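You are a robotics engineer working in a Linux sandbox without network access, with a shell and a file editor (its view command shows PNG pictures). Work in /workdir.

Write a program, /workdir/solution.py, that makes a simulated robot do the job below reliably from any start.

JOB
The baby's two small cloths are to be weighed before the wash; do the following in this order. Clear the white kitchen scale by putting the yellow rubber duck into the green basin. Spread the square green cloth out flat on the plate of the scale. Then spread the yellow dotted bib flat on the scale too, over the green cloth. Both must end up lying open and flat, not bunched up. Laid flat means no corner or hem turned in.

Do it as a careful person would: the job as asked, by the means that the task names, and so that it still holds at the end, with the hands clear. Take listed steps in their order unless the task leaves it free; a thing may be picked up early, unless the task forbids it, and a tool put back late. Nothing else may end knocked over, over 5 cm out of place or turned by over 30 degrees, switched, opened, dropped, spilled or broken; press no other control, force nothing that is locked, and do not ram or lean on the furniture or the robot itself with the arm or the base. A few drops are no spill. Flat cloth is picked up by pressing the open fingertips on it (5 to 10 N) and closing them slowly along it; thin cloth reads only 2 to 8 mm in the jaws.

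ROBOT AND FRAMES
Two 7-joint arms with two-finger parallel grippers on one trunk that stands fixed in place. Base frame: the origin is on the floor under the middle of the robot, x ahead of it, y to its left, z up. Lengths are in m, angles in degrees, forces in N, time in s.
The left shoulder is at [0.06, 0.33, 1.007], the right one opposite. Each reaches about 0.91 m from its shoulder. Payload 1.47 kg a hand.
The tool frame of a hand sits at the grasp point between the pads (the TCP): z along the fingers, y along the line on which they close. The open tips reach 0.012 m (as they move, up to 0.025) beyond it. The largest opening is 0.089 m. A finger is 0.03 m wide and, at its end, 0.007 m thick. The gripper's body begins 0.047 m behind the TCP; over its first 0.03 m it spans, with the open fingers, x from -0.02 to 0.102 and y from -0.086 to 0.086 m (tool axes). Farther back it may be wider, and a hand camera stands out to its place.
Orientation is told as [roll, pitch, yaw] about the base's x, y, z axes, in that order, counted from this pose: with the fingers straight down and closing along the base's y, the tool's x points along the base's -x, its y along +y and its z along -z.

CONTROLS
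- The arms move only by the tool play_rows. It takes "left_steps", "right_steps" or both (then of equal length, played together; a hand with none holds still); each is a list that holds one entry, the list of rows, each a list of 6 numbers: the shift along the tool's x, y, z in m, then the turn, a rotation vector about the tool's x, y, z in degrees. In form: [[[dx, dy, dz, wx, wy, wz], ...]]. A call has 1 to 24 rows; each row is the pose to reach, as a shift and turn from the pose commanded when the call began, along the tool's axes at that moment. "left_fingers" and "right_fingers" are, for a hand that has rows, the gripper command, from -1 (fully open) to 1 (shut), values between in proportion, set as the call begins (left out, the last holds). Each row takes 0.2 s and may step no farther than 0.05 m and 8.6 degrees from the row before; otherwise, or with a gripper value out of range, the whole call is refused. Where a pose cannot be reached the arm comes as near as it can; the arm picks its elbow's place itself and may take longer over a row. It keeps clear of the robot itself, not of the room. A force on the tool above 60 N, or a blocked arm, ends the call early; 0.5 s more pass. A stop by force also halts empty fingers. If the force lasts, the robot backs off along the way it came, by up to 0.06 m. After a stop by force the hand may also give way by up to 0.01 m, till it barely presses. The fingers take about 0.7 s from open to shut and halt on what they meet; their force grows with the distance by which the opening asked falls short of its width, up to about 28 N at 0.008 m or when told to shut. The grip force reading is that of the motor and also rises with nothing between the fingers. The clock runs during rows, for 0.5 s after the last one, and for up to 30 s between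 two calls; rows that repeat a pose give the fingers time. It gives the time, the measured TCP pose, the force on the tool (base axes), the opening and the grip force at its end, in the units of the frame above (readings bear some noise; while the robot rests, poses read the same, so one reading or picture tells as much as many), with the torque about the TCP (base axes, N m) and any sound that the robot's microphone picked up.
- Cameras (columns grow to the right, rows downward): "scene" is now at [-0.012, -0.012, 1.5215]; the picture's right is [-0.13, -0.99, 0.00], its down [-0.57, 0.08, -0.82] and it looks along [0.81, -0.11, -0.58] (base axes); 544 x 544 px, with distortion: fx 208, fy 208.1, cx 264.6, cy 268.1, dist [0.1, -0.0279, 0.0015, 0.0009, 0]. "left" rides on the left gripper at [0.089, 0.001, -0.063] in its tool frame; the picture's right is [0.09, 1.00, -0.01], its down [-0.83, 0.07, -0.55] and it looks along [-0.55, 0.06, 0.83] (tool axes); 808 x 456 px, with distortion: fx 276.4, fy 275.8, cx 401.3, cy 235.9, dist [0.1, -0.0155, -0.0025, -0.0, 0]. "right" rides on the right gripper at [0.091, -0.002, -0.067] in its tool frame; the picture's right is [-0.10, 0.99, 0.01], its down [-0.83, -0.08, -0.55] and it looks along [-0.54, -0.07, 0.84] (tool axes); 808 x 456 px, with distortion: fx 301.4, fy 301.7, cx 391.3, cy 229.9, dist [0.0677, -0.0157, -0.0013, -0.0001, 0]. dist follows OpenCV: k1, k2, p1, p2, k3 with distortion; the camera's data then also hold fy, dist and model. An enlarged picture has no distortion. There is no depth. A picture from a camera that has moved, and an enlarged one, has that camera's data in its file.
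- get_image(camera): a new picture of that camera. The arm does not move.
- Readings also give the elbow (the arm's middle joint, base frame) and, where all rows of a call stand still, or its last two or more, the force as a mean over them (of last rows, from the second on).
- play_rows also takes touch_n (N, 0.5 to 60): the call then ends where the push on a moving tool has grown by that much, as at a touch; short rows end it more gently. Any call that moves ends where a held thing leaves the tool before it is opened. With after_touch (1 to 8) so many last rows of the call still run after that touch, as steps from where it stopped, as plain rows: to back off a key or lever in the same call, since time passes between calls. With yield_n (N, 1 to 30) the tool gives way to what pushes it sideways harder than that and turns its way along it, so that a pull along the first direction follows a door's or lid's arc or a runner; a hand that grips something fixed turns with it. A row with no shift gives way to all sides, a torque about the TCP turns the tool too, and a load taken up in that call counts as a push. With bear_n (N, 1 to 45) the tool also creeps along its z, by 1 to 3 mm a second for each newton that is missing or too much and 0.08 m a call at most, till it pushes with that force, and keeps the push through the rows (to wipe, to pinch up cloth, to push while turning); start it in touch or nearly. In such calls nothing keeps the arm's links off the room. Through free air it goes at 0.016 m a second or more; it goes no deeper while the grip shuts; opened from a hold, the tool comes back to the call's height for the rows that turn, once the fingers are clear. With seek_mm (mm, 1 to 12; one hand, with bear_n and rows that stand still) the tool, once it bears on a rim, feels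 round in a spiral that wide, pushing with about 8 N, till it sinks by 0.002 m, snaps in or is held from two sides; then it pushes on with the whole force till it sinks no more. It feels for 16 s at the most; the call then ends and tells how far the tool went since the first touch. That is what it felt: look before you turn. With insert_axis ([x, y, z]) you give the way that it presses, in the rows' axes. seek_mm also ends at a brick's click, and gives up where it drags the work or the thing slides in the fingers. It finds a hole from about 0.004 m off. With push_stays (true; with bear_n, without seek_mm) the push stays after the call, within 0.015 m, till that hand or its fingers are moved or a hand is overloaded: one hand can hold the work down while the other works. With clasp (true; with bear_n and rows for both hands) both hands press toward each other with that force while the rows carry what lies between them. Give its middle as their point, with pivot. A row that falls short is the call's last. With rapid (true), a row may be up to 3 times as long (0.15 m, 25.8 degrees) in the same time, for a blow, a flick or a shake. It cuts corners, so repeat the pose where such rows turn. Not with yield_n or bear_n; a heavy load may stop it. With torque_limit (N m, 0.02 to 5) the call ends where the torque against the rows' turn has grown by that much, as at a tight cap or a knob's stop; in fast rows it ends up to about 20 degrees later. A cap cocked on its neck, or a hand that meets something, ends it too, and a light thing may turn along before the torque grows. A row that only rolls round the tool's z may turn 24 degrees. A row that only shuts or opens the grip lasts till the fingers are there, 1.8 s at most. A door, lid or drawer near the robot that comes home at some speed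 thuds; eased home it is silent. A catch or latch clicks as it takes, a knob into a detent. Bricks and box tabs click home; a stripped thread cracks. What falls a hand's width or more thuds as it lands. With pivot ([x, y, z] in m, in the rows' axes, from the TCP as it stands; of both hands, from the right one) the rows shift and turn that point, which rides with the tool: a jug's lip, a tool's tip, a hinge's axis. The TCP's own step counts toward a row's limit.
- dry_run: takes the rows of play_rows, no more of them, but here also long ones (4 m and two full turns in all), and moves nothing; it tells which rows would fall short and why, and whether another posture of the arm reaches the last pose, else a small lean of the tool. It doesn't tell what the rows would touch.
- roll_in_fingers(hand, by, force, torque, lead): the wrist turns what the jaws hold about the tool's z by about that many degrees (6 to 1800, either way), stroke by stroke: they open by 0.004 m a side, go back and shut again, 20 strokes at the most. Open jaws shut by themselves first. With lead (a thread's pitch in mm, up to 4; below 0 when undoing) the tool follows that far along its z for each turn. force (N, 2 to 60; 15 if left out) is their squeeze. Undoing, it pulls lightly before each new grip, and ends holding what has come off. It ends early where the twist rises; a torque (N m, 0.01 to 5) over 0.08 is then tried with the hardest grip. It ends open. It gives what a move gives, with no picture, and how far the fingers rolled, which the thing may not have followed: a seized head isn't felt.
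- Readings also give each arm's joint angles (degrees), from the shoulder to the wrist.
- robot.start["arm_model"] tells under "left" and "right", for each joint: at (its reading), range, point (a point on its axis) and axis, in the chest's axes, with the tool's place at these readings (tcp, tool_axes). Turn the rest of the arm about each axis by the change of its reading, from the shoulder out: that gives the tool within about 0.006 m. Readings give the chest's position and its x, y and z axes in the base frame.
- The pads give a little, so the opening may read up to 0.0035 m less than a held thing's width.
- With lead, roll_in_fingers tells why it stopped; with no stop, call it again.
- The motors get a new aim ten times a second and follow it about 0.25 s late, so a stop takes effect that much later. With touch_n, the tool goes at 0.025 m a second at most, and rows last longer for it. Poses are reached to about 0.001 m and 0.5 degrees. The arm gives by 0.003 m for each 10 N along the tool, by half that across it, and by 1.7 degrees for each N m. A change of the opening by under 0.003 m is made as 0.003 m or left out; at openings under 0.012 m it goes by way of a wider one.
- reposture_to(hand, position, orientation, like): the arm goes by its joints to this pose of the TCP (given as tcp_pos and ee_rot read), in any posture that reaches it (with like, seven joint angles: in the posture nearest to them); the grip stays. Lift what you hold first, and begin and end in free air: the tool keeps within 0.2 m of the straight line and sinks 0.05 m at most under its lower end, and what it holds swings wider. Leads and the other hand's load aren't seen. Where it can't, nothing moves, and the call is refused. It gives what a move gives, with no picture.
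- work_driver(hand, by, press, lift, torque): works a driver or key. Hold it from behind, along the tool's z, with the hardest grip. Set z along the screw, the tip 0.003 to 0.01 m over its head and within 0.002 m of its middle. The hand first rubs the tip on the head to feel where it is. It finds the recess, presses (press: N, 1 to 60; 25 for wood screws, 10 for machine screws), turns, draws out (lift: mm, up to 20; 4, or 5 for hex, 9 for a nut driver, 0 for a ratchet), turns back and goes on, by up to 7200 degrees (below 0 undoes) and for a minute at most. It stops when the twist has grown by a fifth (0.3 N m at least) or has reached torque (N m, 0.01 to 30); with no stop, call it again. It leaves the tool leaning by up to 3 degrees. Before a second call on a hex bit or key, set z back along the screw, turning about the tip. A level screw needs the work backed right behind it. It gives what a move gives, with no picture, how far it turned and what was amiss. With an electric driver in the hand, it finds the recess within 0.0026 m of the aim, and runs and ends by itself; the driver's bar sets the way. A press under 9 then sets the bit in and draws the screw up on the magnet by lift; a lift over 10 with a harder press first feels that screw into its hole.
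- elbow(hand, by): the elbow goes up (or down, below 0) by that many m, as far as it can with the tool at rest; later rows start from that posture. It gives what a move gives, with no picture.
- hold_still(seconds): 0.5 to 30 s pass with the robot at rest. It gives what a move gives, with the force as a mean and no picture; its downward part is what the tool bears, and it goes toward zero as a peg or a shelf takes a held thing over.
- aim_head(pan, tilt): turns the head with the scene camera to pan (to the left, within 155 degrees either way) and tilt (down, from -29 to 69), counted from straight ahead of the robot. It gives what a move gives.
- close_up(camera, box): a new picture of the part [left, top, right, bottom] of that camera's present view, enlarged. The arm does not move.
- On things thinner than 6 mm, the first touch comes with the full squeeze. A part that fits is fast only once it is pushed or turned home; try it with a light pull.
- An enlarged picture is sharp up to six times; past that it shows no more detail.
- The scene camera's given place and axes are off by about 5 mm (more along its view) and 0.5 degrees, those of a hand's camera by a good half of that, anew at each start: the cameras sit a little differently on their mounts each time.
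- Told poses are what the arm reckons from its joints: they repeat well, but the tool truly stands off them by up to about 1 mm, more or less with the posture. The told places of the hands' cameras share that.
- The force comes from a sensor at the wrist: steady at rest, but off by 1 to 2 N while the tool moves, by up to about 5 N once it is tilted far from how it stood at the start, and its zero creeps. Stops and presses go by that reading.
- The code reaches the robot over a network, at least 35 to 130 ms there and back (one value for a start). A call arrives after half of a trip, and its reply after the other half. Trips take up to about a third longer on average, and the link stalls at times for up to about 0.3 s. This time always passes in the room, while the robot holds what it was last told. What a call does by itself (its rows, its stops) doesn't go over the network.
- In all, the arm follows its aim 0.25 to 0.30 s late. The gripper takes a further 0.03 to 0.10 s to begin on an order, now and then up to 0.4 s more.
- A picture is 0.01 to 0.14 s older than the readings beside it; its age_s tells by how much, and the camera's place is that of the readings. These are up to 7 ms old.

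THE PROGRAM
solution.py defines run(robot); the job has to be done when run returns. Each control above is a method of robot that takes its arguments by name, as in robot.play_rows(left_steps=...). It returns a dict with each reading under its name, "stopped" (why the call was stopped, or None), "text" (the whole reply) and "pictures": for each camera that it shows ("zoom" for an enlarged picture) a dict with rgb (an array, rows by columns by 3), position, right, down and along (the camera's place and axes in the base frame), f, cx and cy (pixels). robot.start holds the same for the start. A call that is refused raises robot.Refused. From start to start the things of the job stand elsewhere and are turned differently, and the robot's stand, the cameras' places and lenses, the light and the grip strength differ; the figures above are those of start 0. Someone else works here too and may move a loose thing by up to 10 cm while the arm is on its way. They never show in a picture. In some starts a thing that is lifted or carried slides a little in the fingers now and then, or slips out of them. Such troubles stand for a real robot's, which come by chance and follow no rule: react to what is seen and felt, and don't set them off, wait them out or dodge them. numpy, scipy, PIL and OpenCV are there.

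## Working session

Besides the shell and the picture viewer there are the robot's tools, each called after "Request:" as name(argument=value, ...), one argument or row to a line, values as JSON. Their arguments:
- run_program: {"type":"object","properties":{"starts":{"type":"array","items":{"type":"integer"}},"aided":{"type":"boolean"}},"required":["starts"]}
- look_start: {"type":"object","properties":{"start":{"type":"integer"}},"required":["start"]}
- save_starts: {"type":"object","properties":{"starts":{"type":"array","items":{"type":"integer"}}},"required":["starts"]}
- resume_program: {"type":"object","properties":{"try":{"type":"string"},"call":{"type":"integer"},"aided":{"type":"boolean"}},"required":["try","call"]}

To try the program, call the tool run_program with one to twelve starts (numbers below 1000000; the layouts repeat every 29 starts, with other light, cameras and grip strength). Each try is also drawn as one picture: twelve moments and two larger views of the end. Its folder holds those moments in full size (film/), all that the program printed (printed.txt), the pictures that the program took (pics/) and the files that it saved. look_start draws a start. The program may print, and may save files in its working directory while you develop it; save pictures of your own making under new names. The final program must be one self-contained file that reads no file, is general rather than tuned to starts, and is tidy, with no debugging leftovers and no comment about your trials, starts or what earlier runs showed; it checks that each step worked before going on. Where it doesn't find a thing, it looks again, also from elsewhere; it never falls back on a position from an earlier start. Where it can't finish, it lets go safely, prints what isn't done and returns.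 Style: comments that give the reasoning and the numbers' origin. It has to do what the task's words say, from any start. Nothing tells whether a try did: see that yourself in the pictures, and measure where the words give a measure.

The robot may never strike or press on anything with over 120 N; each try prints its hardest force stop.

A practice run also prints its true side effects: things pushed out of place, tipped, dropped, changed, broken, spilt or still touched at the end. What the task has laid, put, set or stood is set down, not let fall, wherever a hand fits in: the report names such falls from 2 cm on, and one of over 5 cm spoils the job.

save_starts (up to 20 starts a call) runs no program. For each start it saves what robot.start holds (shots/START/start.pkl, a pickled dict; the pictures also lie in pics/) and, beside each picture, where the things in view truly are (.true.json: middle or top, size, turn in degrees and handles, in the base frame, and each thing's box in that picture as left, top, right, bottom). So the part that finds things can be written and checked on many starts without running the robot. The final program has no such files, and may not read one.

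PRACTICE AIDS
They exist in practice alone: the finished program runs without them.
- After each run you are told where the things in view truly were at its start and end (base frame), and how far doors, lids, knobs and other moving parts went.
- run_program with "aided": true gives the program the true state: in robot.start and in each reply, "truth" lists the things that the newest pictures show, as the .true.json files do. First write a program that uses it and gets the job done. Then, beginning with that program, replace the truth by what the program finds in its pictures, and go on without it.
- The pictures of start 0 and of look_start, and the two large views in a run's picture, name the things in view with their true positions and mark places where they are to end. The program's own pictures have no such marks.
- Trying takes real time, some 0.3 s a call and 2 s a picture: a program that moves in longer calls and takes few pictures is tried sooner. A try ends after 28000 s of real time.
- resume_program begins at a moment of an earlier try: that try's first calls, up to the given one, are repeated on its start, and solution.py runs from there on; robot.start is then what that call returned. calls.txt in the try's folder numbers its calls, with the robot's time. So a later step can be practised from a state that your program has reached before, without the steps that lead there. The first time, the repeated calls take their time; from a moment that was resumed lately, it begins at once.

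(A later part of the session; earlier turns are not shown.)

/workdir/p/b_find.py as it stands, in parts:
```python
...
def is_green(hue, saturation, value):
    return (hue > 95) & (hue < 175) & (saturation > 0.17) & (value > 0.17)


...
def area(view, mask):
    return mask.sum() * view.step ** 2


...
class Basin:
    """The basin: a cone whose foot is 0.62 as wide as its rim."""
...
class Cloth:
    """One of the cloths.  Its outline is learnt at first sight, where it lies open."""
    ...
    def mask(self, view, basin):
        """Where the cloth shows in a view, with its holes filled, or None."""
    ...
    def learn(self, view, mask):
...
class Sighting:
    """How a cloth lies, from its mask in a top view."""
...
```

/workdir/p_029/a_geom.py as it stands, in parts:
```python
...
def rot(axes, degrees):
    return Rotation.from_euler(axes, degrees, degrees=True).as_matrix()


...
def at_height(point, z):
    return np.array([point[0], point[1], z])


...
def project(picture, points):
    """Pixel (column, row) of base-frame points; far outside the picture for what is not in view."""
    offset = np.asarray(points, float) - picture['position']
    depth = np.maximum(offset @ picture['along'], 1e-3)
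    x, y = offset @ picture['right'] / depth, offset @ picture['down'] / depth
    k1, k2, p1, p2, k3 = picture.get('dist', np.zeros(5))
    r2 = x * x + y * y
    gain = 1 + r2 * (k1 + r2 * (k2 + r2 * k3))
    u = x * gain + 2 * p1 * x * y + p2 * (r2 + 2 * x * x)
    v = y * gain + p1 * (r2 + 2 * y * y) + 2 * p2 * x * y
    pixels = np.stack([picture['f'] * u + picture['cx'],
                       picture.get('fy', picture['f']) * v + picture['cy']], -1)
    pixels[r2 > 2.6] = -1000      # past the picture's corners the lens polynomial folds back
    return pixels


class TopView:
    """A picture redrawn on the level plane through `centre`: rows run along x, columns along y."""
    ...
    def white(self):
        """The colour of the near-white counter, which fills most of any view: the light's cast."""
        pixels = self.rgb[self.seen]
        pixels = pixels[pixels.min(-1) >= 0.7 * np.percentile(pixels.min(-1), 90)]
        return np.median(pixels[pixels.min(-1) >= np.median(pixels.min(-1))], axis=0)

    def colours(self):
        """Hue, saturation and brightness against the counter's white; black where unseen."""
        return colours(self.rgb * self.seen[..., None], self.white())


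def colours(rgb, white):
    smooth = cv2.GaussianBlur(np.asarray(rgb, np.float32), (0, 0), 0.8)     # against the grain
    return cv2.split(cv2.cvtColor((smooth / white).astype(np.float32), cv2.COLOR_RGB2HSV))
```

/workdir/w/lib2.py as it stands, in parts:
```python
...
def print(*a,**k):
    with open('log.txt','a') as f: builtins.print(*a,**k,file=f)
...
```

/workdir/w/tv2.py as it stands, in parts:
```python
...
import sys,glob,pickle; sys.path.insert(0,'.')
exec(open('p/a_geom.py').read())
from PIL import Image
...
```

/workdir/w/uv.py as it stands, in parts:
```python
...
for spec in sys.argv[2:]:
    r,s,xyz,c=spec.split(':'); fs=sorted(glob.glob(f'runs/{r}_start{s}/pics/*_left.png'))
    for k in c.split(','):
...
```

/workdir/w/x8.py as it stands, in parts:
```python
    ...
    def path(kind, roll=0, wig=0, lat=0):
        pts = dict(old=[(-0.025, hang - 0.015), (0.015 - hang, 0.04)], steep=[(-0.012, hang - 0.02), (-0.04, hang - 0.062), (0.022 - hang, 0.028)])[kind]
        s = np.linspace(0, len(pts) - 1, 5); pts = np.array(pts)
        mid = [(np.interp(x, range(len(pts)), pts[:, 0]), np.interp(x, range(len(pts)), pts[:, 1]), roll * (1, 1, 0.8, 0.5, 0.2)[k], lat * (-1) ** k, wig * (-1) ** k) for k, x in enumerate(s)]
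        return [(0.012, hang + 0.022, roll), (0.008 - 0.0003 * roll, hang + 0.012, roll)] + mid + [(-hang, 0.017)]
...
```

View /workdir/w/o.png

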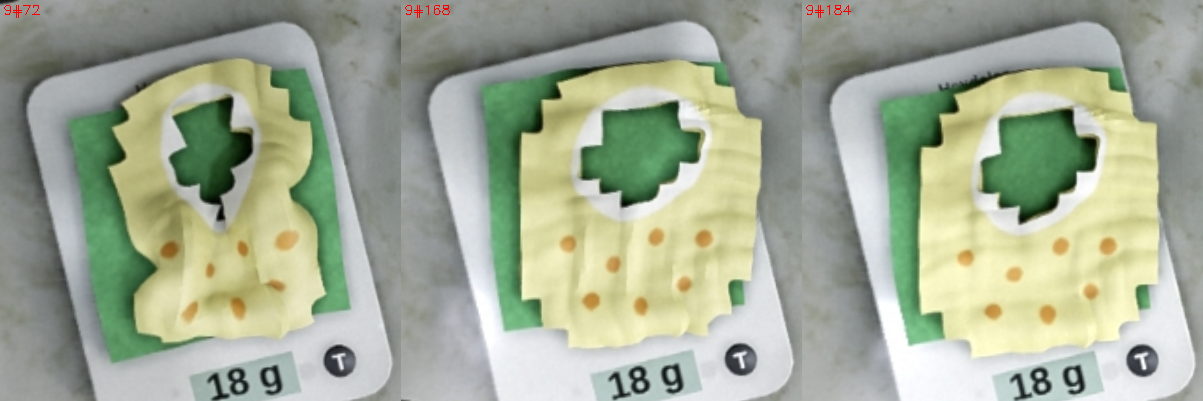

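Request:
run_program(
  starts=[24,25,26,27,1001,2004,3017,4011,5023,6032,7008,8015],
)

```text
start 24: the program ran to its end; ended at 173 s after 88 calls; force stops 0; side effects: none; picture: runs/034_start24/film.png
truly, at the start (base frame, m): rubber duck middle [0.476, 0.102, 0.811], turned -105.0 degrees; drip basin middle [0.455, -0.123, 0.806], turned -89.0 degrees; wiping cloth middle [0.661, 0.1, 0.761], its own corners [[0.6, 0.174, 0.761], [0.589, 0.043, 0.761], [0.718, 0.028, 0.763], [0.73, 0.158, 0.761]], 100% lying open; kitchen scale pan top [0.476, 0.102, 0.775], turned -105.0 degrees; baby bib middle [0.666, 0.262, 0.761], its own corners [[0.603, 0.313, 0.761], [0.608, 0.212, 0.761], [0.731, 0.211, 0.761], [0.726, 0.313, 0.761]], 100% lying open; kitchen scale tare button middle [0.366, 0.078, 0.776], slid to -0.0 (shut 0.0, open 0.002); kitchen scale middle [0.459, 0.107, 0.767], turned -105.0 degrees; baby clothes washer timer middle [0.637, -0.202, 0.796], turned to 0.0 degrees (shut 0.0, open 270.0); baby clothes washer lid middle [0.785, -0.203, 1.006], turned to -0.0 degrees (shut 0.0, open 100.0)
truly, at the end (base frame, m): rubber duck middle [0.457, -0.115, 0.798], turned -107.0 degrees; drip basin middle [0.457, -0.122, 0.806], turned -89.0 degrees; wiping cloth middle [0.471, 0.094, 0.778], its own corners [[0.429, 0.178, 0.778], [0.389, 0.054, 0.778], [0.511, 0.012, 0.778], [0.552, 0.136, 0.778]], 100% lying open; kitchen scale pan top [0.476, 0.102, 0.775], turned -105.0 degrees; baby bib middle [0.463, 0.088, 0.784], its own corners [[0.427, 0.155, 0.784], [0.392, 0.062, 0.784], [0.506, 0.023, 0.784], [0.534, 0.114, 0.784]], 100% lying open; teething ring middle [0.638, 0.511, 0.764]; heated roller middle [0.679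, 0.362, 0.787], turned -49.0 degrees; heated roller middle [0.709, 0.434, 0.787], turned -91.0 degrees; baby clothes washer timer middle [0.637, -0.202, 0.796], turned to 0.0 degrees (shut 0.0, open 270.0); kitchen scale middle [0.459, 0.107, 0.767], turned -105.0 degrees; folded glasses middle [0.668, 0.644, 0.778], turned -91.0 degrees; kitchen scale tare button middle [0.366, 0.078, 0.776], slid to -0.0 (shut 0.0, open 0.002); baby clothes washer lid middle [0.785, -0.203, 1.006], turned to -0.0 degrees (shut 0.0, open 100.0)
truly, parts that move: kitchen scale tare button slides from 0 (shut) to 2 (open) mm: -0 at the start, -0 to -0 on the way, -0 at the end; baby clothes washer timer turns from 0 (shut) to 270 (open) degrees: 0 at the start, 0 to 0 on the way, 0 at the end; baby clothes washer lid turns from 0 (shut) to 100 (open) degrees: -0 at the start, -0 to -0 on the way, -0 at the end; roller heater switch turns from 0 (shut) to 18 (open) degrees: -0 at the start, -0 to -0 on the way, -0 at the end; top right drawer unit drawer slides from 0 (shut) to 470 (open) mm: 0 at the start, 0 to 0 on the way, 0 at the end; second right drawer unit drawer slides from 0 (shut) to 470 (open) mm: 0 at the start, 0 to 0 on the way, 0 at the end; ultrasonic cleaner start button slides from 0 (shut) to 4 (open) mm: -0 at the start, -0 to -0 on the way, -0 at the end
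Done.

start 25: the program ran to its end; ended at 124 s after 64 calls; force stops 0; side effects: none; picture: runs/034_start25/film.png
truly, at the start (base frame, m): rubber duck middle [0.586, 0.17, 0.806], turned -72.0 degrees; drip basin middle [0.626, -0.087, 0.801], turned -93.0 degrees; wiping cloth middle [0.77, 0.159, 0.757], its own corners [[0.701, 0.225, 0.756], [0.705, 0.095, 0.757], [0.834, 0.095, 0.759], [0.831, 0.224, 0.757]], 100% lying open; kitchen scale pan top [0.586, 0.17, 0.771], turned -72.0 degrees; baby bib middle [0.756, 0.319, 0.757], its own corners [[0.688, 0.363, 0.757], [0.705, 0.264, 0.757], [0.826, 0.277, 0.756], [0.809, 0.376, 0.756]], 100% lying open; kitchen scale tare button middle [0.509, 0.09, 0.772], slid to -0.0 (shut 0.0, open 0.002); kitchen scale middle [0.57, 0.165, 0.762], turned -72.0 degrees
truly, at the end (base frame, m): rubber duck middle [0.625, -0.078, 0.793], turned -71.0 degrees; drip basin middle [0.626, -0.087, 0.801], turned -93.0 degrees; wiping cloth middle [0.59, 0.163, 0.774], its own corners [[0.511, 0.214, 0.773], [0.54, 0.088, 0.773], [0.666, 0.113, 0.776], [0.637, 0.239, 0.774]], 100% lying open; kitchen scale pan top [0.586, 0.17, 0.771], turned -72.0 degrees; baby bib middle [0.581, 0.156, 0.779], its own corners [[0.511, 0.193, 0.778], [0.535, 0.096, 0.778], [0.654, 0.12, 0.779], [0.63, 0.217, 0.779]], 100% lying open; kitchen scale middle [0.57, 0.165, 0.762], turned -72.0 degrees; teething ring middle [0.7, 0.562, 0.76]; kitchen scale tare button middle [0.509, 0.09, 0.772], slid to -0.0 (shut 0.0, open 0.002); heated roller middle [0.762, 0.408, 0.782], turned -66.0 degrees
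truly, parts that move: kitchen scale tare button slides from 0 (shut) to 2 (open) mm: -0 at the start, -0 to -0 on the way, -0 at the end; roller heater switch turns from 0 (shut) to 18 (open) degrees: -0 at the start, -0 to -0 on the way, -0 at the end; baby clothes washer lid turns from 0 (shut) to 100 (open) degrees: -0 at the start, -0 to -0 on the way, -0 at the end; baby clothes washer timer turns from 0 (shut) to 270 (open) degrees: 0 at the start, 0 to 0 on the way, 0 at the end; top right drawer unit drawer slides from 0 (shut) to 466 (open) mm: 0 at the start, 0 to 0 on the way, 0 at the end; second right drawer unit drawer slides from 0 (shut) to 466 (open) mm: 0 at the start, 0 to 0 on the way, 0 at the end; third right drawer unit drawer slides from 0 (shut) to 466 (open) mm: 0 at the start, 0 to 0 on the way, 0 at the end
Done.

start 26: the program ran to its end; ended at 191 s after 91 calls; force stops 0; side effects: none; picture: runs/034_start26/film.png
truly, at the start (base frame, m): rubber duck middle [0.657, 0.09, 0.845], turned -87.0 degrees; drip basin middle [0.646, -0.154, 0.839], turned -96.0 degrees; wiping cloth middle [0.85, 0.087, 0.794], its own corners [[0.784, 0.16, 0.794], [0.78, 0.026, 0.794], [0.912, 0.017, 0.796], [0.917, 0.15, 0.794]], 100% lying open; kitchen scale pan top [0.657, 0.09, 0.808], turned -87.0 degrees; baby bib middle [0.847, 0.253, 0.794], its own corners [[0.78, 0.302, 0.794], [0.79, 0.199, 0.794], [0.916, 0.205, 0.794], [0.906, 0.308, 0.794]], 100% lying open; kitchen scale tare button middle [0.56, 0.03, 0.809], slid to -0.0 (shut 0.0, open 0.002); kitchen scale middle [0.64, 0.088, 0.799], turned -87.0 degrees
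truly, at the end (base frame, m): rubber duck middle [0.645, -0.147, 0.831], turned -87.0 degrees; drip basin middle [0.646, -0.154, 0.839], turned -96.0 degrees; wiping cloth middle [0.656, 0.086, 0.811], its own corners [[0.585, 0.153, 0.811], [0.591, 0.02, 0.811], [0.723, 0.021, 0.813], [0.718, 0.154, 0.811]], 100% lying open; kitchen scale pan top [0.657, 0.09, 0.808], turned -87.0 degrees; baby bib middle [0.647, 0.083, 0.817], its own corners [[0.584, 0.135, 0.816], [0.589, 0.032, 0.816], [0.714, 0.031, 0.816], [0.709, 0.134, 0.816]], 100% lying open
truly, parts that move: kitchen scale tare button slides from 0 (shut) to 2 (open) mm: -0 at the start, -0 to -0 on the way, -0 at the end; roller heater switch turns from 0 (shut) to 18 (open) degrees: -0 at the start, -0 to -0 on the way, -0 at the end; baby clothes washer timer turns from 0 (shut) to 270 (open) degrees: 0 at the start, 0 to 0 on the way, 0 at the end; baby clothes washer lid turns from 0 (shut) to 100 (open) degrees: -0 at the start, -0 to -0 on the way, -0 at the end; top right drawer unit drawer slides from 0 (shut) to 480 (open) mm: 0 at the start, 0 to 0 on the way, 0 at the end; second right drawer unit drawer slides from 0 (shut) to 480 (open) mm: 0 at the start, 0 to 0 on the way, 0 at the end; ultrasonic cleaner start button slides from 0 (shut) to 4 (open) mm: -0 at the start, -0 to -0 on the way, -0 at the end; ultrasonic cleaner lid turns from 0 (shut) to 100 (open) degrees: -0 at the start, -0 to -0 on the way, -0 at the end
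Done.

start 27: the program ran to its end; ended at 138 s after 71 calls; force stops 0; side effects: none; picture: runs/034_start27/film.png
truly, at the start (base frame, m): rubber duck middle [0.475, -0.066, 0.806], turned -93.0 degrees; drip basin middle [0.495, -0.282, 0.801], turned -83.0 degrees; wiping cloth middle [0.66, -0.068, 0.758], its own corners [[0.601, 0.004, 0.758], [0.591, -0.124, 0.758], [0.716, -0.138, 0.76], [0.727, -0.011, 0.758]], 100% lying open; kitchen scale pan top [0.475, -0.066, 0.772], turned -93.0 degrees; baby bib middle [0.664, 0.089, 0.758], its own corners [[0.603, 0.139, 0.758], [0.608, 0.041, 0.758], [0.728, 0.041, 0.758], [0.723, 0.139, 0.758]], 100% lying open; kitchen scale tare button middle [0.377, -0.112, 0.772], slid to -0.0 (shut 0.0, open 0.002); kitchen scale middle [0.459, -0.065, 0.763], turned -93.0 degrees; baby clothes washer timer middle [0.638, -0.361, 0.792], turned to 0.0 degrees (shut 0.0, open 270.0); baby clothes washer lid middle [0.782, -0.362, 0.996], turned to -0.0 degrees (shut 0.0, open 100.0)
truly, at the end (base frame, m): rubber duck middle [0.495, -0.271, 0.793], turned -88.0 degrees; drip basin middle [0.495, -0.282, 0.801], turned -83.0 degrees; wiping cloth middle [0.476, -0.072, 0.774], its own corners [[0.42, 0.002, 0.774], [0.405, -0.125, 0.775], [0.53, -0.144, 0.776], [0.545, -0.017, 0.774]], 100% lying open; kitchen scale pan top [0.475, -0.066, 0.772], turned -93.0 degrees; baby bib middle [0.47, -0.081, 0.78], its own corners [[0.421, -0.021, 0.78], [0.405, -0.116, 0.78], [0.521, -0.142, 0.78], [0.537, -0.046, 0.779]], 100% lying open; baby clothes washer timer middle [0.638, -0.361, 0.792], turned to 0.0 degrees (shut 0.0, open 270.0); folded glasses middle [0.665, 0.461, 0.774],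 turned -90.0 degrees; teething ring middle [0.636, 0.332, 0.761]; baby clothes washer lid middle [0.782, -0.362, 0.996], turned to -0.0 degrees (shut 0.0, open 100.0); kitchen scale tare button middle [0.377, -0.112, 0.772], slid to -0.0 (shut 0.0, open 0.002); measuring jug middle [0.656, 0.665, 0.822], turned -90.0 degrees; ultrasonic cleaner start button middle [0.742, 0.419, 0.784], slid to -0.0 (shut 0.0, open 0.004); heated roller middle [0.705, 0.258, 0.783], turned -90.0 degrees; baby clothes washer middle [0.785, -0.362, 0.874], turned -90.0 degrees; kitchen scale middle [0.459, -0.065, 0.763], turned -93.0 degrees
truly, parts that move: kitchen scale tare button slides from 0 (shut) to 2 (open) mm: -0 at the start, -0 to -0 on the way, -0 at the end; baby clothes washer timer turns from 0 (shut) to 270 (open) degrees: 0 at the start, 0 to 0 on the way, 0 at the end; baby clothes washer lid turns from 0 (shut) to 100 (open) degrees: -0 at the start, -0 to -0 on the way, -0 at the end; ultrasonic cleaner start button slides from 0 (shut) to 4 (open) mm: -0 at the start, -0 to -0 on the way, -0 at the end; roller heater switch turns from 0 (shut) to 18 (open) degrees: -0 at the start, -0 to -0 on the way, -0 at the end; top right drawer unit drawer slides from 0 (shut) to 458 (open) mm: 0 at the start, 0 to 0 on the way, 0 at the end; second right drawer unit drawer slides from 0 (shut) to 458 (open) mm: 0 at the start, 0 to 0 on the way, 0 at the end
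Done.

start 1001: the program ran to its end; ended at 138 s after 72 calls; force stops 0; side effects: none; picture: runs/034_start1001/film.png
truly, at the start (base frame, m): rubber duck middle [0.515, 0.152, 0.807], turned -93.0 degrees; drip basin middle [0.547, -0.087, 0.802], turned -84.0 degrees; wiping cloth middle [0.704, 0.149, 0.757], its own corners [[0.637, 0.216, 0.757], [0.639, 0.086, 0.758], [0.768, 0.084, 0.76], [0.767, 0.214, 0.758]], 100% lying open; kitchen scale pan top [0.515, 0.152, 0.771], turned -93.0 degrees; baby bib middle [0.692, 0.309, 0.757], its own corners [[0.625, 0.354, 0.758], [0.641, 0.254, 0.757], [0.762, 0.267, 0.757], [0.747, 0.366, 0.757]], 100% lying open; kitchen scale tare button middle [0.414, 0.105, 0.772], slid to -0.0 (shut 0.0, open 0.002); kitchen scale middle [0.498, 0.153, 0.763], turned -93.0 degrees
truly, at the end (base frame, m): rubber duck middle [0.545, -0.078, 0.794], turned -92.0 degrees; drip basin middle [0.547, -0.087, 0.802], turned -84.0 degrees; wiping cloth middle [0.52, 0.148, 0.774], its own corners [[0.461, 0.222, 0.774], [0.449, 0.093, 0.775], [0.577, 0.077, 0.777], [0.589, 0.206, 0.774]], 100% lying open; kitchen scale pan top [0.515, 0.152, 0.771], turned -93.0 degrees; baby bib middle [0.514, 0.148, 0.78], its own corners [[0.458, 0.205, 0.78], [0.452, 0.105, 0.78], [0.573, 0.092, 0.78], [0.579, 0.192, 0.78]], 100% lying open; teething ring middle [0.64, 0.553, 0.761]; kitchen scale middle [0.498, 0.153, 0.763], turned -93.0 degrees; heated roller middle [0.708, 0.401, 0.783], turned -87.0 degrees; kitchen scale tare button middle [0.414, 0.105, 0.772], slid to -0.0 (shut 0.0, open 0.002); heated roller middle [0.717, 0.484, 0.783], turned -85.0 degrees; folded glasses middle [0.656, 0.687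, 0.774], turned -85.0 degrees
truly, parts that move: kitchen scale tare button slides from 0 (shut) to 2 (open) mm: -0 at the start, -0 to -0 on the way, -0 at the end; roller heater switch turns from 0 (shut) to 18 (open) degrees: -0 at the start, -0 to -0 on the way, -0 at the end; baby clothes washer lid turns from 0 (shut) to 100 (open) degrees: -0 at the start, -0 to -0 on the way, -0 at the end; baby clothes washer timer turns from 0 (shut) to 270 (open) degrees: 0 at the start, 0 to 0 on the way, 0 at the end; top right drawer unit drawer slides from 0 (shut) to 467 (open) mm: 0 at the start, 0 to 0 on the way, 0 at the end; second right drawer unit drawer slides from 0 (shut) to 467 (open) mm: 0 at the start, 0 to 0 on the way, 0 at the end
Done.

start 2004: the program ran to its end; ended at 136 s after 63 calls; force stops 0; side effects: none; picture: runs/034_start2004/film.png
truly, at the start (base frame, m): rubber duck middle [0.504, -0.004, 0.801], turned -74.0 degrees; drip basin middle [0.502, -0.23, 0.796], turned 11.0 degrees; wiping cloth middle [0.684, 0.01, 0.753], its own corners [[0.618, 0.075, 0.753], [0.621, -0.052, 0.753], [0.747, -0.053, 0.755], [0.744, 0.073, 0.753]], 100% lying open; kitchen scale pan top [0.504, -0.004, 0.767], turned -74.0 degrees; baby bib middle [0.671, 0.167, 0.753], its own corners [[0.605, 0.21, 0.753], [0.621, 0.112, 0.753], [0.74, 0.125, 0.753], [0.724, 0.222, 0.753]], 100% lying open; kitchen scale tare button middle [0.426, -0.08, 0.768], slid to -0.0 (shut 0.0, open 0.002); kitchen scale middle [0.488, -0.008, 0.758], turned -74.0 degrees
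truly, at the end (base frame, m): rubber duck middle [0.498, -0.221, 0.789], turned -74.0 degrees; drip basin middle [0.502, -0.23, 0.796], turned 11.0 degrees; wiping cloth middle [0.505, -0.006, 0.77], its own corners [[0.423, 0.039, 0.769], [0.461, -0.082, 0.77], [0.583, -0.048, 0.771], [0.545, 0.072, 0.769]], 100% lying open; kitchen scale pan top [0.504, -0.004, 0.767], turned -74.0 degrees; baby bib middle [0.498, -0.012, 0.775], its own corners [[0.43, 0.025, 0.775], [0.452, -0.069, 0.774], [0.569, -0.049, 0.775], [0.548, 0.046, 0.775]], 100% lying open; teething ring middle [0.618, 0.405, 0.756]; folded glasses middle [0.633, 0.536, 0.769], turned -84.0 degrees; heated roller middle [0.695, 0.338, 0.778], turned -84.0 degrees; baby clothes washer timer middle [0.693, -0.284, 0.787], turned to 0.0 degrees (shut 0.0, open 270.0); ultrasonic cleaner start button middle [0.714, 0.502, 0.78], slid to -0.0 (shut 0.0, open 0.004); heated roller middle [0.701, 0.274, 0.778], turned -84.0 degrees; kitchen scale tare button middle [0.426, -0.08, 0.768], slid to -0.0 (shut 0.0, open 0.002); measuring jug middle [0.604, 0.737, 0.817], turned -84.0 degrees; ultrasonic cleaner lid middle [0.781, 0.579, 0.86], turned to -0.0 degrees (shut 0.0, open 100.0); heated roller middle [0.793, 0.353, 0.829], turned -84.0 degrees
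truly, parts that move: kitchen scale tare button slides from 0 (shut) to 2 (open) mm: -0 at the start, -0 to -0 on the way, -0 at the end; ultrasonic cleaner start button slides from 0 (shut) to 4 (open) mm: -0 at the start, -0 to -0 on the way, -0 at the end; ultrasonic cleaner lid turns from 0 (shut) to 100 (open) degrees: -0 at the start, -0 to -0 on the way, -0 at the end; baby clothes washer timer turns from 0 (shut) to 270 (open) degrees: 0 at the start, 0 to 0 on the way, 0 at the end; roller heater switch turns from 0 (shut) to 18 (open) degrees: -0 at the start, -0 to -0 on the way, -0 at the end; baby clothes washer lid turns from 0 (shut) to 100 (open) degrees: -0 at the start, -0 to -0 on the way, -0 at the end; top right drawer unit drawer slides from 0 (shut) to 457 (open) mm: 0 at the start, 0 to 0 on the way, 0 at the end; second right drawer unit drawer slides from 0 (shut) to 457 (open) mm: 0 at the start, 0 to 0 on the way, 0 at the end
Done.

start 3017: the program ran to its end; ended at 133 s after 64 calls; force stops 0; side effects: none; picture: runs/034_start3017/film.png
truly, at the start (base frame, m): rubber duck middle [0.532, 0.129, 0.82], turned -96.0 degrees; drip basin middle [0.587, -0.12, 0.815], turned 115.0 degrees; wiping cloth middle [0.729, 0.133, 0.77], its own corners [[0.663, 0.202, 0.77], [0.663, 0.071, 0.77], [0.792, 0.067, 0.772], [0.793, 0.197, 0.77]], 100% lying open; kitchen scale pan top [0.532, 0.129, 0.784], turned -96.0 degrees; baby bib middle [0.72, 0.295, 0.77], its own corners [[0.654, 0.342, 0.77], [0.667, 0.241, 0.77], [0.79, 0.251, 0.77], [0.777, 0.351, 0.77]], 100% lying open; kitchen scale tare button middle [0.428, 0.087, 0.785], slid to -0.0 (shut 0.0, open 0.002)
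truly, at the end (base frame, m): rubber duck middle [0.588, -0.114, 0.807], turned -96.0 degrees; drip basin middle [0.587, -0.12, 0.815], turned 115.0 degrees; wiping cloth middle [0.535, 0.127, 0.787], its own corners [[0.477, 0.204, 0.787], [0.46, 0.074, 0.787], [0.589, 0.053, 0.789], [0.606, 0.182, 0.787]], 100% lying open; kitchen scale pan top [0.532, 0.129, 0.784], turned -96.0 degrees; baby bib middle [0.526, 0.123, 0.793], its own corners [[0.477, 0.187, 0.793], [0.46, 0.087, 0.792], [0.579, 0.06, 0.793], [0.596, 0.159, 0.793]], 100% lying open; teething ring middle [0.673, 0.542, 0.774]; kitchen scale middle [0.515, 0.131, 0.776], turned -96.0 degrees; heated roller middle [0.726, 0.397, 0.796], turned -97.0 degrees; kitchen scale tare button middle [0.428, 0.087, 0.785], slid to -0.0 (shut 0.0, open 0.002); heated roller middle [0.749, 0.471, 0.796], turned -86.0 degrees
truly, parts that move: kitchen scale tare button slides from 0 (shut) to 2 (open) mm: -0 at the start, -0 to -0 on the way, -0 at the end; roller heater switch turns from 0 (shut) to 18 (open) degrees: -0 at the start, -0 to -0 on the way, -0 at the end; baby clothes washer timer turns from 0 (shut) to 270 (open) degrees: 0 at the start, 0 to 0 on the way, 0 at the end; baby clothes washer lid turns from 0 (shut) to 100 (open) degrees: -0 at the start, -0 to -0 on the way, -0 at the end; top right drawer unit drawer slides from 0 (shut) to 470 (open) mm: 0 at the start, 0 to 0 on the way, 0 at the end; second right drawer unit drawer slides from 0 (shut) to 470 (open) mm: 0 at the start, 0 to 0 on the way, 0 at the end; third right drawer unit drawer slides from 0 (shut) to 470 (open) mm: 0 at the start, 0 to 0 on the way, 0 at the end; ultrasonic cleaner start button slides from 0 (shut) to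 4 (open) mm: -0 at the start, -0 to -0 on the way, -0 at the end
Done.

start 4011: the program ran to its end; ended at 159 s after 73 calls; force stops 0; side effects: none; picture: runs/034_start4011/film.png
truly, at the start (base frame, m): rubber duck middle [0.599, -0.046, 0.803], turned -77.0 degrees; drip basin middle [0.597, -0.302, 0.798], turned -106.0 degrees; wiping cloth middle [0.792, -0.048, 0.754], its own corners [[0.732, 0.024, 0.754], [0.723, -0.105, 0.755], [0.85, -0.118, 0.756], [0.859, 0.01, 0.754]], 100% lying open; kitchen scale pan top [0.599, -0.046, 0.768], turned -77.0 degrees; baby bib middle [0.794, 0.111, 0.754], its own corners [[0.732, 0.16, 0.754], [0.738, 0.061, 0.754], [0.859, 0.063, 0.754], [0.853, 0.162, 0.754]], 100% lying open; kitchen scale tare button middle [0.517, -0.118, 0.769], slid to -0.0 (shut 0.0, open 0.002); kitchen scale middle [0.583, -0.05, 0.76], turned -77.0 degrees
truly, at the end (base frame, m): rubber duck middle [0.597, -0.293, 0.79], turned -82.0 degrees; drip basin middle [0.597, -0.302, 0.798], turned -106.0 degrees; wiping cloth middle [0.602, -0.049, 0.771], its own corners [[0.527, 0.007, 0.771], [0.548, -0.12, 0.771], [0.674, -0.103, 0.773], [0.654, 0.023, 0.771]], 100% lying open; kitchen scale pan top [0.599, -0.046, 0.768], turned -77.0 degrees; baby bib middle [0.596, -0.052, 0.777], its own corners [[0.528, -0.011, 0.776], [0.548, -0.109, 0.776], [0.667, -0.091, 0.777], [0.648, 0.007, 0.777]], 100% lying open; kitchen scale tare button middle [0.517, -0.118, 0.769], slid to -0.0 (shut 0.0, open 0.002); baby clothes washer timer middle [0.774, -0.344, 0.789], turned to 0.0 degrees (shut 0.0, open 270.0)
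truly, parts that move: kitchen scale tare button slides from 0 (shut) to 2 (open) mm: -0 at the start, -0 to -0 on the way, -0 at the end; baby clothes washer timer turns from 0 (shut) to 270 (open) degrees: 0 at the start, 0 to 0 on the way, 0 at the end; roller heater switch turns from 0 (shut) to 18 (open) degrees: -0 at the start, -0 to -0 on the way, -0 at the end; baby clothes washer lid turns from 0 (shut) to 100 (open) degrees: -0 at the start, -0 to -0 on the way, -0 at the end; top right drawer unit drawer slides from 0 (shut) to 462 (open) mm: 0 at the start, 0 to 0 on the way, 0 at the end; second right drawer unit drawer slides from 0 (shut) to 462 (open) mm: 0 at the start, 0 to 0 on the way, 0 at the end; third right drawer unit drawer slides from 0 (shut) to 462 (open) mm: 0 at the start, 0 to 0 on the way, 0 at the end; ultrasonic cleaner start button slides from 0 (shut) to 4 (open) mm: -0 at the start, -0 to -0 on the way, -0 at the end
Done.

start 5023: the program ran to its end; ended at 140 s after 71 calls; force stops 0; side effects: none; picture: runs/034_start5023/film.png
truly, at the start (base frame, m): rubber duck middle [0.56, 0.164, 0.803], turned -84.0 degrees; drip basin middle [0.562, -0.048, 0.798], turned -89.0 degrees; wiping cloth middle [0.741, 0.194, 0.755], its own corners [[0.674, 0.258, 0.755], [0.678, 0.131, 0.755], [0.804, 0.131, 0.757], [0.801, 0.258, 0.755]], 100% lying open; kitchen scale pan top [0.56, 0.164, 0.769], turned -84.0 degrees; baby bib middle [0.727, 0.35, 0.755], its own corners [[0.661, 0.393, 0.755], [0.677, 0.296, 0.755], [0.796, 0.309, 0.755], [0.78, 0.406, 0.755]], 100% lying open; kitchen scale tare button middle [0.469, 0.104, 0.77], slid to -0.0 (shut 0.0, open 0.002); kitchen scale middle [0.543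, 0.162, 0.76], turned -84.0 degrees
truly, at the end (base frame, m): rubber duck middle [0.561, -0.04, 0.79], turned -87.0 degrees; drip basin middle [0.562, -0.048, 0.798], turned -89.0 degrees; wiping cloth middle [0.555, 0.166, 0.771], its own corners [[0.478, 0.218, 0.771], [0.505, 0.094, 0.772], [0.629, 0.115, 0.773], [0.603, 0.239, 0.774]], 100% lying open; kitchen scale pan top [0.56, 0.164, 0.769], turned -84.0 degrees; baby bib middle [0.548, 0.16, 0.777], its own corners [[0.49, 0.212, 0.777], [0.491, 0.115, 0.774], [0.61, 0.11, 0.777], [0.608, 0.207, 0.777]], 100% lying open; kitchen scale middle [0.543, 0.162, 0.76], turned -84.0 degrees; kitchen scale tare button middle [0.469, 0.104, 0.77], slid to -0.0 (shut 0.0, open 0.002); teething ring middle [0.673, 0.587, 0.758]; heated roller middle [0.756, 0.457, 0.78], turned -84.0 degrees; heated roller middle [0.749, 0.521, 0.78], turned -84.0 degrees
truly, parts that move: kitchen scale tare button slides from 0 (shut) to 2 (open) mm: -0 at the start, -0 to -0 on the way, -0 at the end; roller heater switch turns from 0 (shut) to 18 (open) degrees: -0 at the start, -0 to -0 on the way, -0 at the end; baby clothes washer timer turns from 0 (shut) to 270 (open) degrees: 0 at the start, 0 to 0 on the way, 0 at the end; baby clothes washer lid turns from 0 (shut) to 100 (open) degrees: -0 at the start, -0 to -0 on the way, -0 at the end; top right drawer unit drawer slides from 0 (shut) to 456 (open) mm: 0 at the start, 0 to 0 on the way, 0 at the end; second right drawer unit drawer slides from 0 (shut) to 456 (open) mm: 0 at the start, 0 to 0 on the way, 0 at the end
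Done.

start 6032: the program ran to its end; ended at 213 s after 99 calls; force stops 0; side effects: none; picture: runs/034_start6032/film.png
truly, at the start (base frame, m): rubber duck middle [0.662, 0.027, 0.828], turned -77.0 degrees; drip basin middle [0.655, -0.223, 0.823], turned 75.0 degrees; wiping cloth middle [0.848, 0.011, 0.778], its own corners [[0.786, 0.085, 0.778], [0.777, -0.047, 0.778], [0.907, -0.061, 0.78], [0.917, 0.071, 0.778]], 100% lying open; kitchen scale pan top [0.662, 0.027, 0.792], turned -77.0 degrees; baby bib middle [0.85, 0.174, 0.778], its own corners [[0.787, 0.225, 0.778], [0.793, 0.123, 0.778], [0.917, 0.125, 0.778], [0.911, 0.227, 0.778]], 100% lying open; kitchen scale tare button middle [0.576, -0.046, 0.793], slid to -0.0 (shut 0.0, open 0.002); kitchen scale middle [0.645, 0.023, 0.784], turned -77.0 degrees
truly, at the end (base frame, m): rubber duck middle [0.652, -0.22, 0.815], turned -80.0 degrees; drip basin middle [0.655, -0.223, 0.823], turned 75.0 degrees; wiping cloth middle [0.668, 0.024, 0.795], its own corners [[0.591, 0.08, 0.795], [0.612, -0.05, 0.795], [0.741, -0.031, 0.795], [0.721, 0.098, 0.795]], 100% lying open; kitchen scale pan top [0.662, 0.027, 0.792], turned -77.0 degrees; baby bib middle [0.661, 0.017, 0.801], its own corners [[0.593, 0.058, 0.801], [0.61, -0.04, 0.801], [0.73, -0.021, 0.8], [0.714, 0.076, 0.801]], 100% lying open
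truly, parts that move: kitchen scale tare button slides from 0 (shut) to 2 (open) mm: -0 at the start, -0 to -0 on the way, -0 at the end; roller heater switch turns from 0 (shut) to 18 (open) degrees: -0 at the start, -0 to -0 on the way, -0 at the end; baby clothes washer timer turns from 0 (shut) to 270 (open) degrees: 0 at the start, 0 to 0 on the way, 0 at the end; baby clothes washer lid turns from 0 (shut) to 100 (open) degrees: -0 at the start, -0 to -0 on the way, -0 at the end; top right drawer unit drawer slides from 0 (shut) to 474 (open) mm: 0 at the start, 0 to 0 on the way, 0 at the end; second right drawer unit drawer slides from 0 (shut) to 474 (open) mm: 0 at the start, 0 to 0 on the way, 0 at the end; ultrasonic cleaner start button slides from 0 (shut) to 4 (open) mm: -0 at the start, -0 to -0 on the way, -0 at the end; ultrasonic cleaner lid turns from 0 (shut) to 100 (open) degrees: -0 at the start, -0 to -0 on the way, -0 at the end
Done.

start 7008: the program ran to its end; ended at 559 s after 241 calls; force stops 0; side effects: none; picture: runs/034_start7008/film.png
truly, at the start (base frame, m): rubber duck middle [0.506, -0.022, 0.831], turned -93.0 degrees; drip basin middle [0.464, -0.252, 0.826], turned -95.0 degrees; wiping cloth middle [0.683, -0.021, 0.781], its own corners [[0.624, 0.057, 0.781], [0.609, -0.076, 0.781], [0.739, -0.095, 0.783], [0.755, 0.037, 0.781]], 100% lying open; kitchen scale pan top [0.506, -0.022, 0.795], turned -93.0 degrees; baby bib middle [0.693, 0.144, 0.781], its own corners [[0.631, 0.198, 0.781], [0.633, 0.095, 0.781], [0.758, 0.091, 0.781], [0.756, 0.194, 0.781]], 100% lying open; kitchen scale tare button middle [0.403, -0.07, 0.796], slid to -0.0 (shut 0.0, open 0.002); baby clothes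 washer timer middle [0.65, -0.326, 0.816], turned to 0.0 degrees (shut 0.0, open 270.0); kitchen scale middle [0.489, -0.021, 0.786], turned -93.0 degrees; baby clothes washer lid middle [0.8, -0.332, 1.029], turned to -0.0 degrees (shut 0.0, open 100.0)
truly, at the end (base frame, m): rubber duck middle [0.465, -0.245, 0.818], turned -93.0 degrees; drip basin middle [0.464, -0.252, 0.826], turned -95.0 degrees; wiping cloth middle [0.497, -0.029, 0.798], its own corners [[0.441, 0.049, 0.798], [0.42, -0.081, 0.798], [0.55, -0.106, 0.8], [0.572, 0.025, 0.798]], 100% lying open; kitchen scale pan top [0.506, -0.022, 0.795], turned -93.0 degrees; baby bib middle [0.51, 0.141, 0.784], its own corners [[0.45, 0.137, 0.792], [0.545, 0.157, 0.786], [0.567, 0.174, 0.781], [0.471, 0.185, 0.781]], 68% lying open; baby clothes washer timer middle [0.65, -0.326, 0.816], turned to 0.0 degrees (shut 0.0, open 270.0); teething ring middle [0.673, 0.398, 0.784]; folded glasses middle [0.708, 0.532, 0.798], turned -92.0 degrees; baby clothes washer lid middle [0.8, -0.332, 1.029], turned to -0.0 degrees (shut 0.0, open 100.0); heated roller middle [0.69, 0.244, 0.807], turned -126.0 degrees; heated roller middle [0.743, 0.318, 0.807], turned -92.0 degrees; kitchen scale tare button middle [0.403, -0.07, 0.796], slid to -0.0 (shut 0.0, open 0.002)
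truly, parts that move: kitchen scale tare button slides from 0 (shut) to 2 (open) mm: -0 at the start, -0 to -0 on the way, -0 at the end; baby clothes washer timer turns from 0 (shut) to 270 (open) degrees: 0 at the start, 0 to 0 on the way, 0 at the end; baby clothes washer lid turns from 0 (shut) to 100 (open) degrees: -0 at the start, -0 to -0 on the way, -0 at the end; roller heater switch turns from 0 (shut) to 18 (open) degrees: -0 at the start, -0 to -0 on the way, -0 at the end; top right drawer unit drawer slides from 0 (shut) to 478 (open) mm: 0 at the start, 0 to 0 on the way, 0 at the end; second right drawer unit drawer slides from 0 (shut) to 478 (open) mm: 0 at the start, 0 to 0 on the way, 0 at the end; ultrasonic cleaner start button slides from 0 (shut) to 4 (open) mm: -0 at the start, -0 to -0 on the way, -0 at the end
Stopped: the bib cannot be spread out beside the scale.
Not done: spread the green cloth flat on the scale; spread the bib flat over the green cloth.

start 8015: the program ran to its end; ended at 128 s after 63 calls; force stops 0; side effects: none; picture: runs/034_start8015/film.png
truly, at the start (base frame, m): rubber duck middle [0.558, 0.081, 0.805], turned -76.0 degrees; drip basin middle [0.592, -0.151, 0.8], turned -89.0 degrees; wiping cloth middle [0.741, 0.077, 0.756], its own corners [[0.675, 0.143, 0.756], [0.677, 0.015, 0.757], [0.804, 0.013, 0.759], [0.803, 0.141, 0.757]], 100% lying open; kitchen scale pan top [0.558, 0.081, 0.77], turned -76.0 degrees; baby bib middle [0.73, 0.235, 0.756], its own corners [[0.664, 0.279, 0.756], [0.679, 0.181, 0.756], [0.798, 0.193, 0.756], [0.784, 0.291, 0.756]], 100% lying open; kitchen scale tare button middle [0.477, 0.009, 0.771], slid to -0.0 (shut 0.0, open 0.002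); kitchen scale middle [0.542, 0.077, 0.762], turned -76.0 degrees; baby clothes washer timer middle [0.748, -0.218, 0.791], turned to 0.0 degrees (shut 0.0, open 270.0)
truly, at the end (base frame, m): rubber duck middle [0.591, -0.143, 0.792], turned -76.0 degrees; drip basin middle [0.592, -0.151, 0.8], turned -89.0 degrees; wiping cloth middle [0.54, 0.075, 0.773], its own corners [[0.461, 0.125, 0.773], [0.491, 0.001, 0.774], [0.615, 0.028, 0.774], [0.586, 0.15, 0.773]], 100% lying open; kitchen scale pan top [0.558, 0.081, 0.77], turned -76.0 degrees; baby bib middle [0.55, 0.073, 0.779], its own corners [[0.483, 0.112, 0.778], [0.502, 0.018, 0.78], [0.619, 0.034, 0.778], [0.6, 0.129, 0.776]], 100% lying open; teething ring middle [0.679, 0.475, 0.76]; folded glasses middle [0.695, 0.606, 0.773], turned -85.0 degrees; heated roller middle [0.755, 0.407, 0.781], turned -85.0 degrees
truly, parts that move: kitchen scale tare button slides from 0 (shut) to 2 (open) mm: -0 at the start, -0 to -0 on the way, -0 at the end; baby clothes washer timer turns from 0 (shut) to 270 (open) degrees: 0 at the start, 0 to 0 on the way, 0 at the end; roller heater switch turns from 0 (shut) to 18 (open) degrees: -0 at the start, -0 to -0 on the way, -0 at the end; baby clothes washer lid turns from 0 (shut) to 100 (open) degrees: -0 at the start, -0 to -0 on the way, -0 at the end; top right drawer unit drawer slides from 0 (shut) to 459 (open) mm: 0 at the start, 0 to 0 on the way, 0 at the end; second right drawer unit drawer slides from 0 (shut) to 459 (open) mm: 0 at the start, 0 to 0 on the way, 0 at the end; third right drawer unit drawer slides from 0 (shut) to 459 (open) mm: 0 at the start, 0 to 0 on the way, 0 at the end; ultrasonic cleaner start button slides from 0 (shut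) to 4 (open) mm: -0 at the start, -0 to -0 on the way, -0 at the end
Done.
```

```bash
cd /workdir && cp solution.py w/solution_034.py && rm -rf p_034 && cp -r p p_034 && cat > w/ul.py <<'E'
# ul.py run:start from cols -> top views of every overhead left picture of an unaided run
import sys,glob,json; sys.path.insert(0,'.')
exec(open('p/a_geom.py').read())
from PIL import Image
r,s=sys.argv[1].split(':'); z=float(sys.argv[2]); first=int(sys.argv[3]); cols=int(sys.argv[4]); ims=[]
for f in sorted(glob.glob(f'runs/{r}_start{s}/pics/*_left.png')+glob.glob(f'runs/{r}_start{s}/pics/*_right.png')):
    n=int(f.split('/')[-1][:3])
    if n<first: continue
    p=json.load(open(f[:-4]+'.json')); p={a:(np.array(b) if isinstance(b,list) else b) for a,b in p.items()}; p['rgb']=np.array(Image.open(f).convert('RGB')); p.setdefault('f',p.get('fx'))
    if p['position'][2]<z+0.19:      # hover picture: mark where the fingers are
        if ims:
            a=at_height(p['along'],0); a/=np.linalg.norm(a); t=p['position']+0.09*a; q=(c-t)[1::-1]*1000+95; d=np.array([-a[0],a[1]])*15
            cv2.line(ims[-1],tuple((q-d).astype(int)),tuple((q+d).astype(int)),(0,0,255),2)
        continue
    if 'right' in f: continue
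    c=at_height(p['position']+[0,-0.003,0],z)
    v=TopView(p,c,0.095,0.001); im=np.ascontiguousarray(v.rgb.clip(0,255).astype(np.uint8)[::-1,::-1])
    cv2.putText(im,f'#{n}',(3,14),0,0.45,(255,0,0),1); ims.append(im)
while len(ims)%cols: ims.append(ims[0]*0)
Image.fromarray(np.vstack([np.hstack(ims[i:i+cols]) for i in range(0,len(ims),cols)])).save('w/o.png')
E
python3 w/ul.py 034:7008 0.787 55 7
```

```text
(no output)
```

View /workdir/w/o.png

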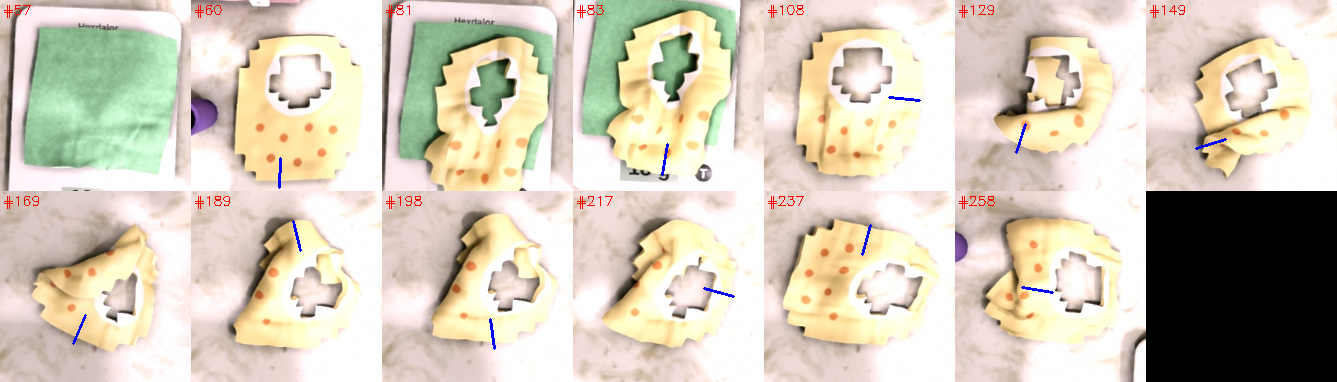

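```bash
cd /workdir && cat > w/rp.py <<'E'
import sys,json; sys.path.insert(0,'.')
exec(''.join(open(f'p/{n}.py').read() for n in ('a_geom','b_find','c_arm','d_job')))
from PIL import Image
def pic(n):
    f=f'runs/034_start7008/pics/{n:03d}_left.png'
    p=json.load(open(f[:-4]+'.json')); p={a:(np.array(b) if isinstance(b,list) else b) for a,b in p.items()}; p['rgb']=np.array(Image.open(f).convert('RGB')); p.setdefault('f',p.get('fx')); return p
bib=Cloth('bib',45,0.17,0.016,None); basin=Basin(np.array([5,5,0.7]),0.1); row=[]
for n in 60,108,237:
    p=pic(n); v=TopView(p,at_height(p['position'],0.7815),0.16,0.001); m=bib.mask(v,basin)
    if n==60: bib.learn(v,m); print(bib.size)
    s=Sighting(bib,v,m); print(n,s.middle.round(3),s.worst_gap,[(round(e.inward),round(1e3*e.gap,1)) for e in s.edges],area(v,m),area(v,m&is_green(*v.colours())),v.white())
    im=np.ascontiguousarray(v.rgb.clip(0,255).astype(np.uint8)); cv2.drawContours(im,cv2.findContours(m.astype(np.uint8),0,1)[0],-1,(255,0,0),1)
    o=s.middle+bib.outline@rot('z',s.edges[0].inward).T; cv2.polylines(im,[((o-v.origin)[:,1::-1]/v.step).astype(np.int32)],True,(0,0,255))
    row.append(im[::-1,::-1][50:-50,50:-50])
Image.fromarray(np.hstack(row)).save('w/o.png')
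E
python3 w/rp.py; sed -n '60,104p' runs/034_start7008/calls.txt | awk '{printf "%s:%s:%s ",$1,$2,substr($4,1,3)}'
```

```text
[0.17510435 0.14768245]
60 [0.71  0.152 0.782] 0.0006176491151563823 [(-4, np.float32(0.1)), (86, np.float32(0.0)), (176, np.float32(0.2)), (-94, np.float32(0.3))] 0.020484 0.0 [255.      254.97656 254.94336]
108 [0.511 0.184 0.782] 0.04812105372548103 [(-5, np.float32(4.0)), (85, np.float32(3.3)), (175, np.float32(24.1)), (-95, np.float32(16.2))] 0.008791 0.0 [255.      254.84375 254.6875 ]
237 [0.5   0.185 0.782] 0.040317364037036896 [(89, np.float32(8.4)), (179, np.float32(3.4)), (-91, np.float32(20.0)), (-1, np.float32(15.8))] 0.015822 0.0 [255.      254.83887 254.67773]
60:129.2:pla 61:130.5:pla 62:132.9:pla 63:133.0:get 64:134.3:pla 65:134.4:get 66:138.5:pla 67:139.6:aim 68:139.6:get 69:139.7:clo 70:143.8:pla 71:143.9:get 72:147.2:pla 73:148.6:pla 74:154.2:pla 75:159.6:pla 76:162.2:pla 77:167.6:pla 78:173.0:pla 79:178.6:pla 80:184.0:pla 81:184.8:pla 82:186.0:pla 83:187.2:pla 84:191.6:pla 85:193.5:pla 86:193.6:get 87:196.1:pla 88:197.2:aim 89:197.2:get 90:197.3:clo 91:201.4:pla 92:201.4:get 93:204.6:pla 94:206.0:pla 95:207.0:pla 96:211.2:pla 97:216.6:pla 98:222.0:pla 99:228.2:pla 100:230.0:pla 101:231.6:pla 102:232.8:pla 103:236.2:pla 104:236.2:get 
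```

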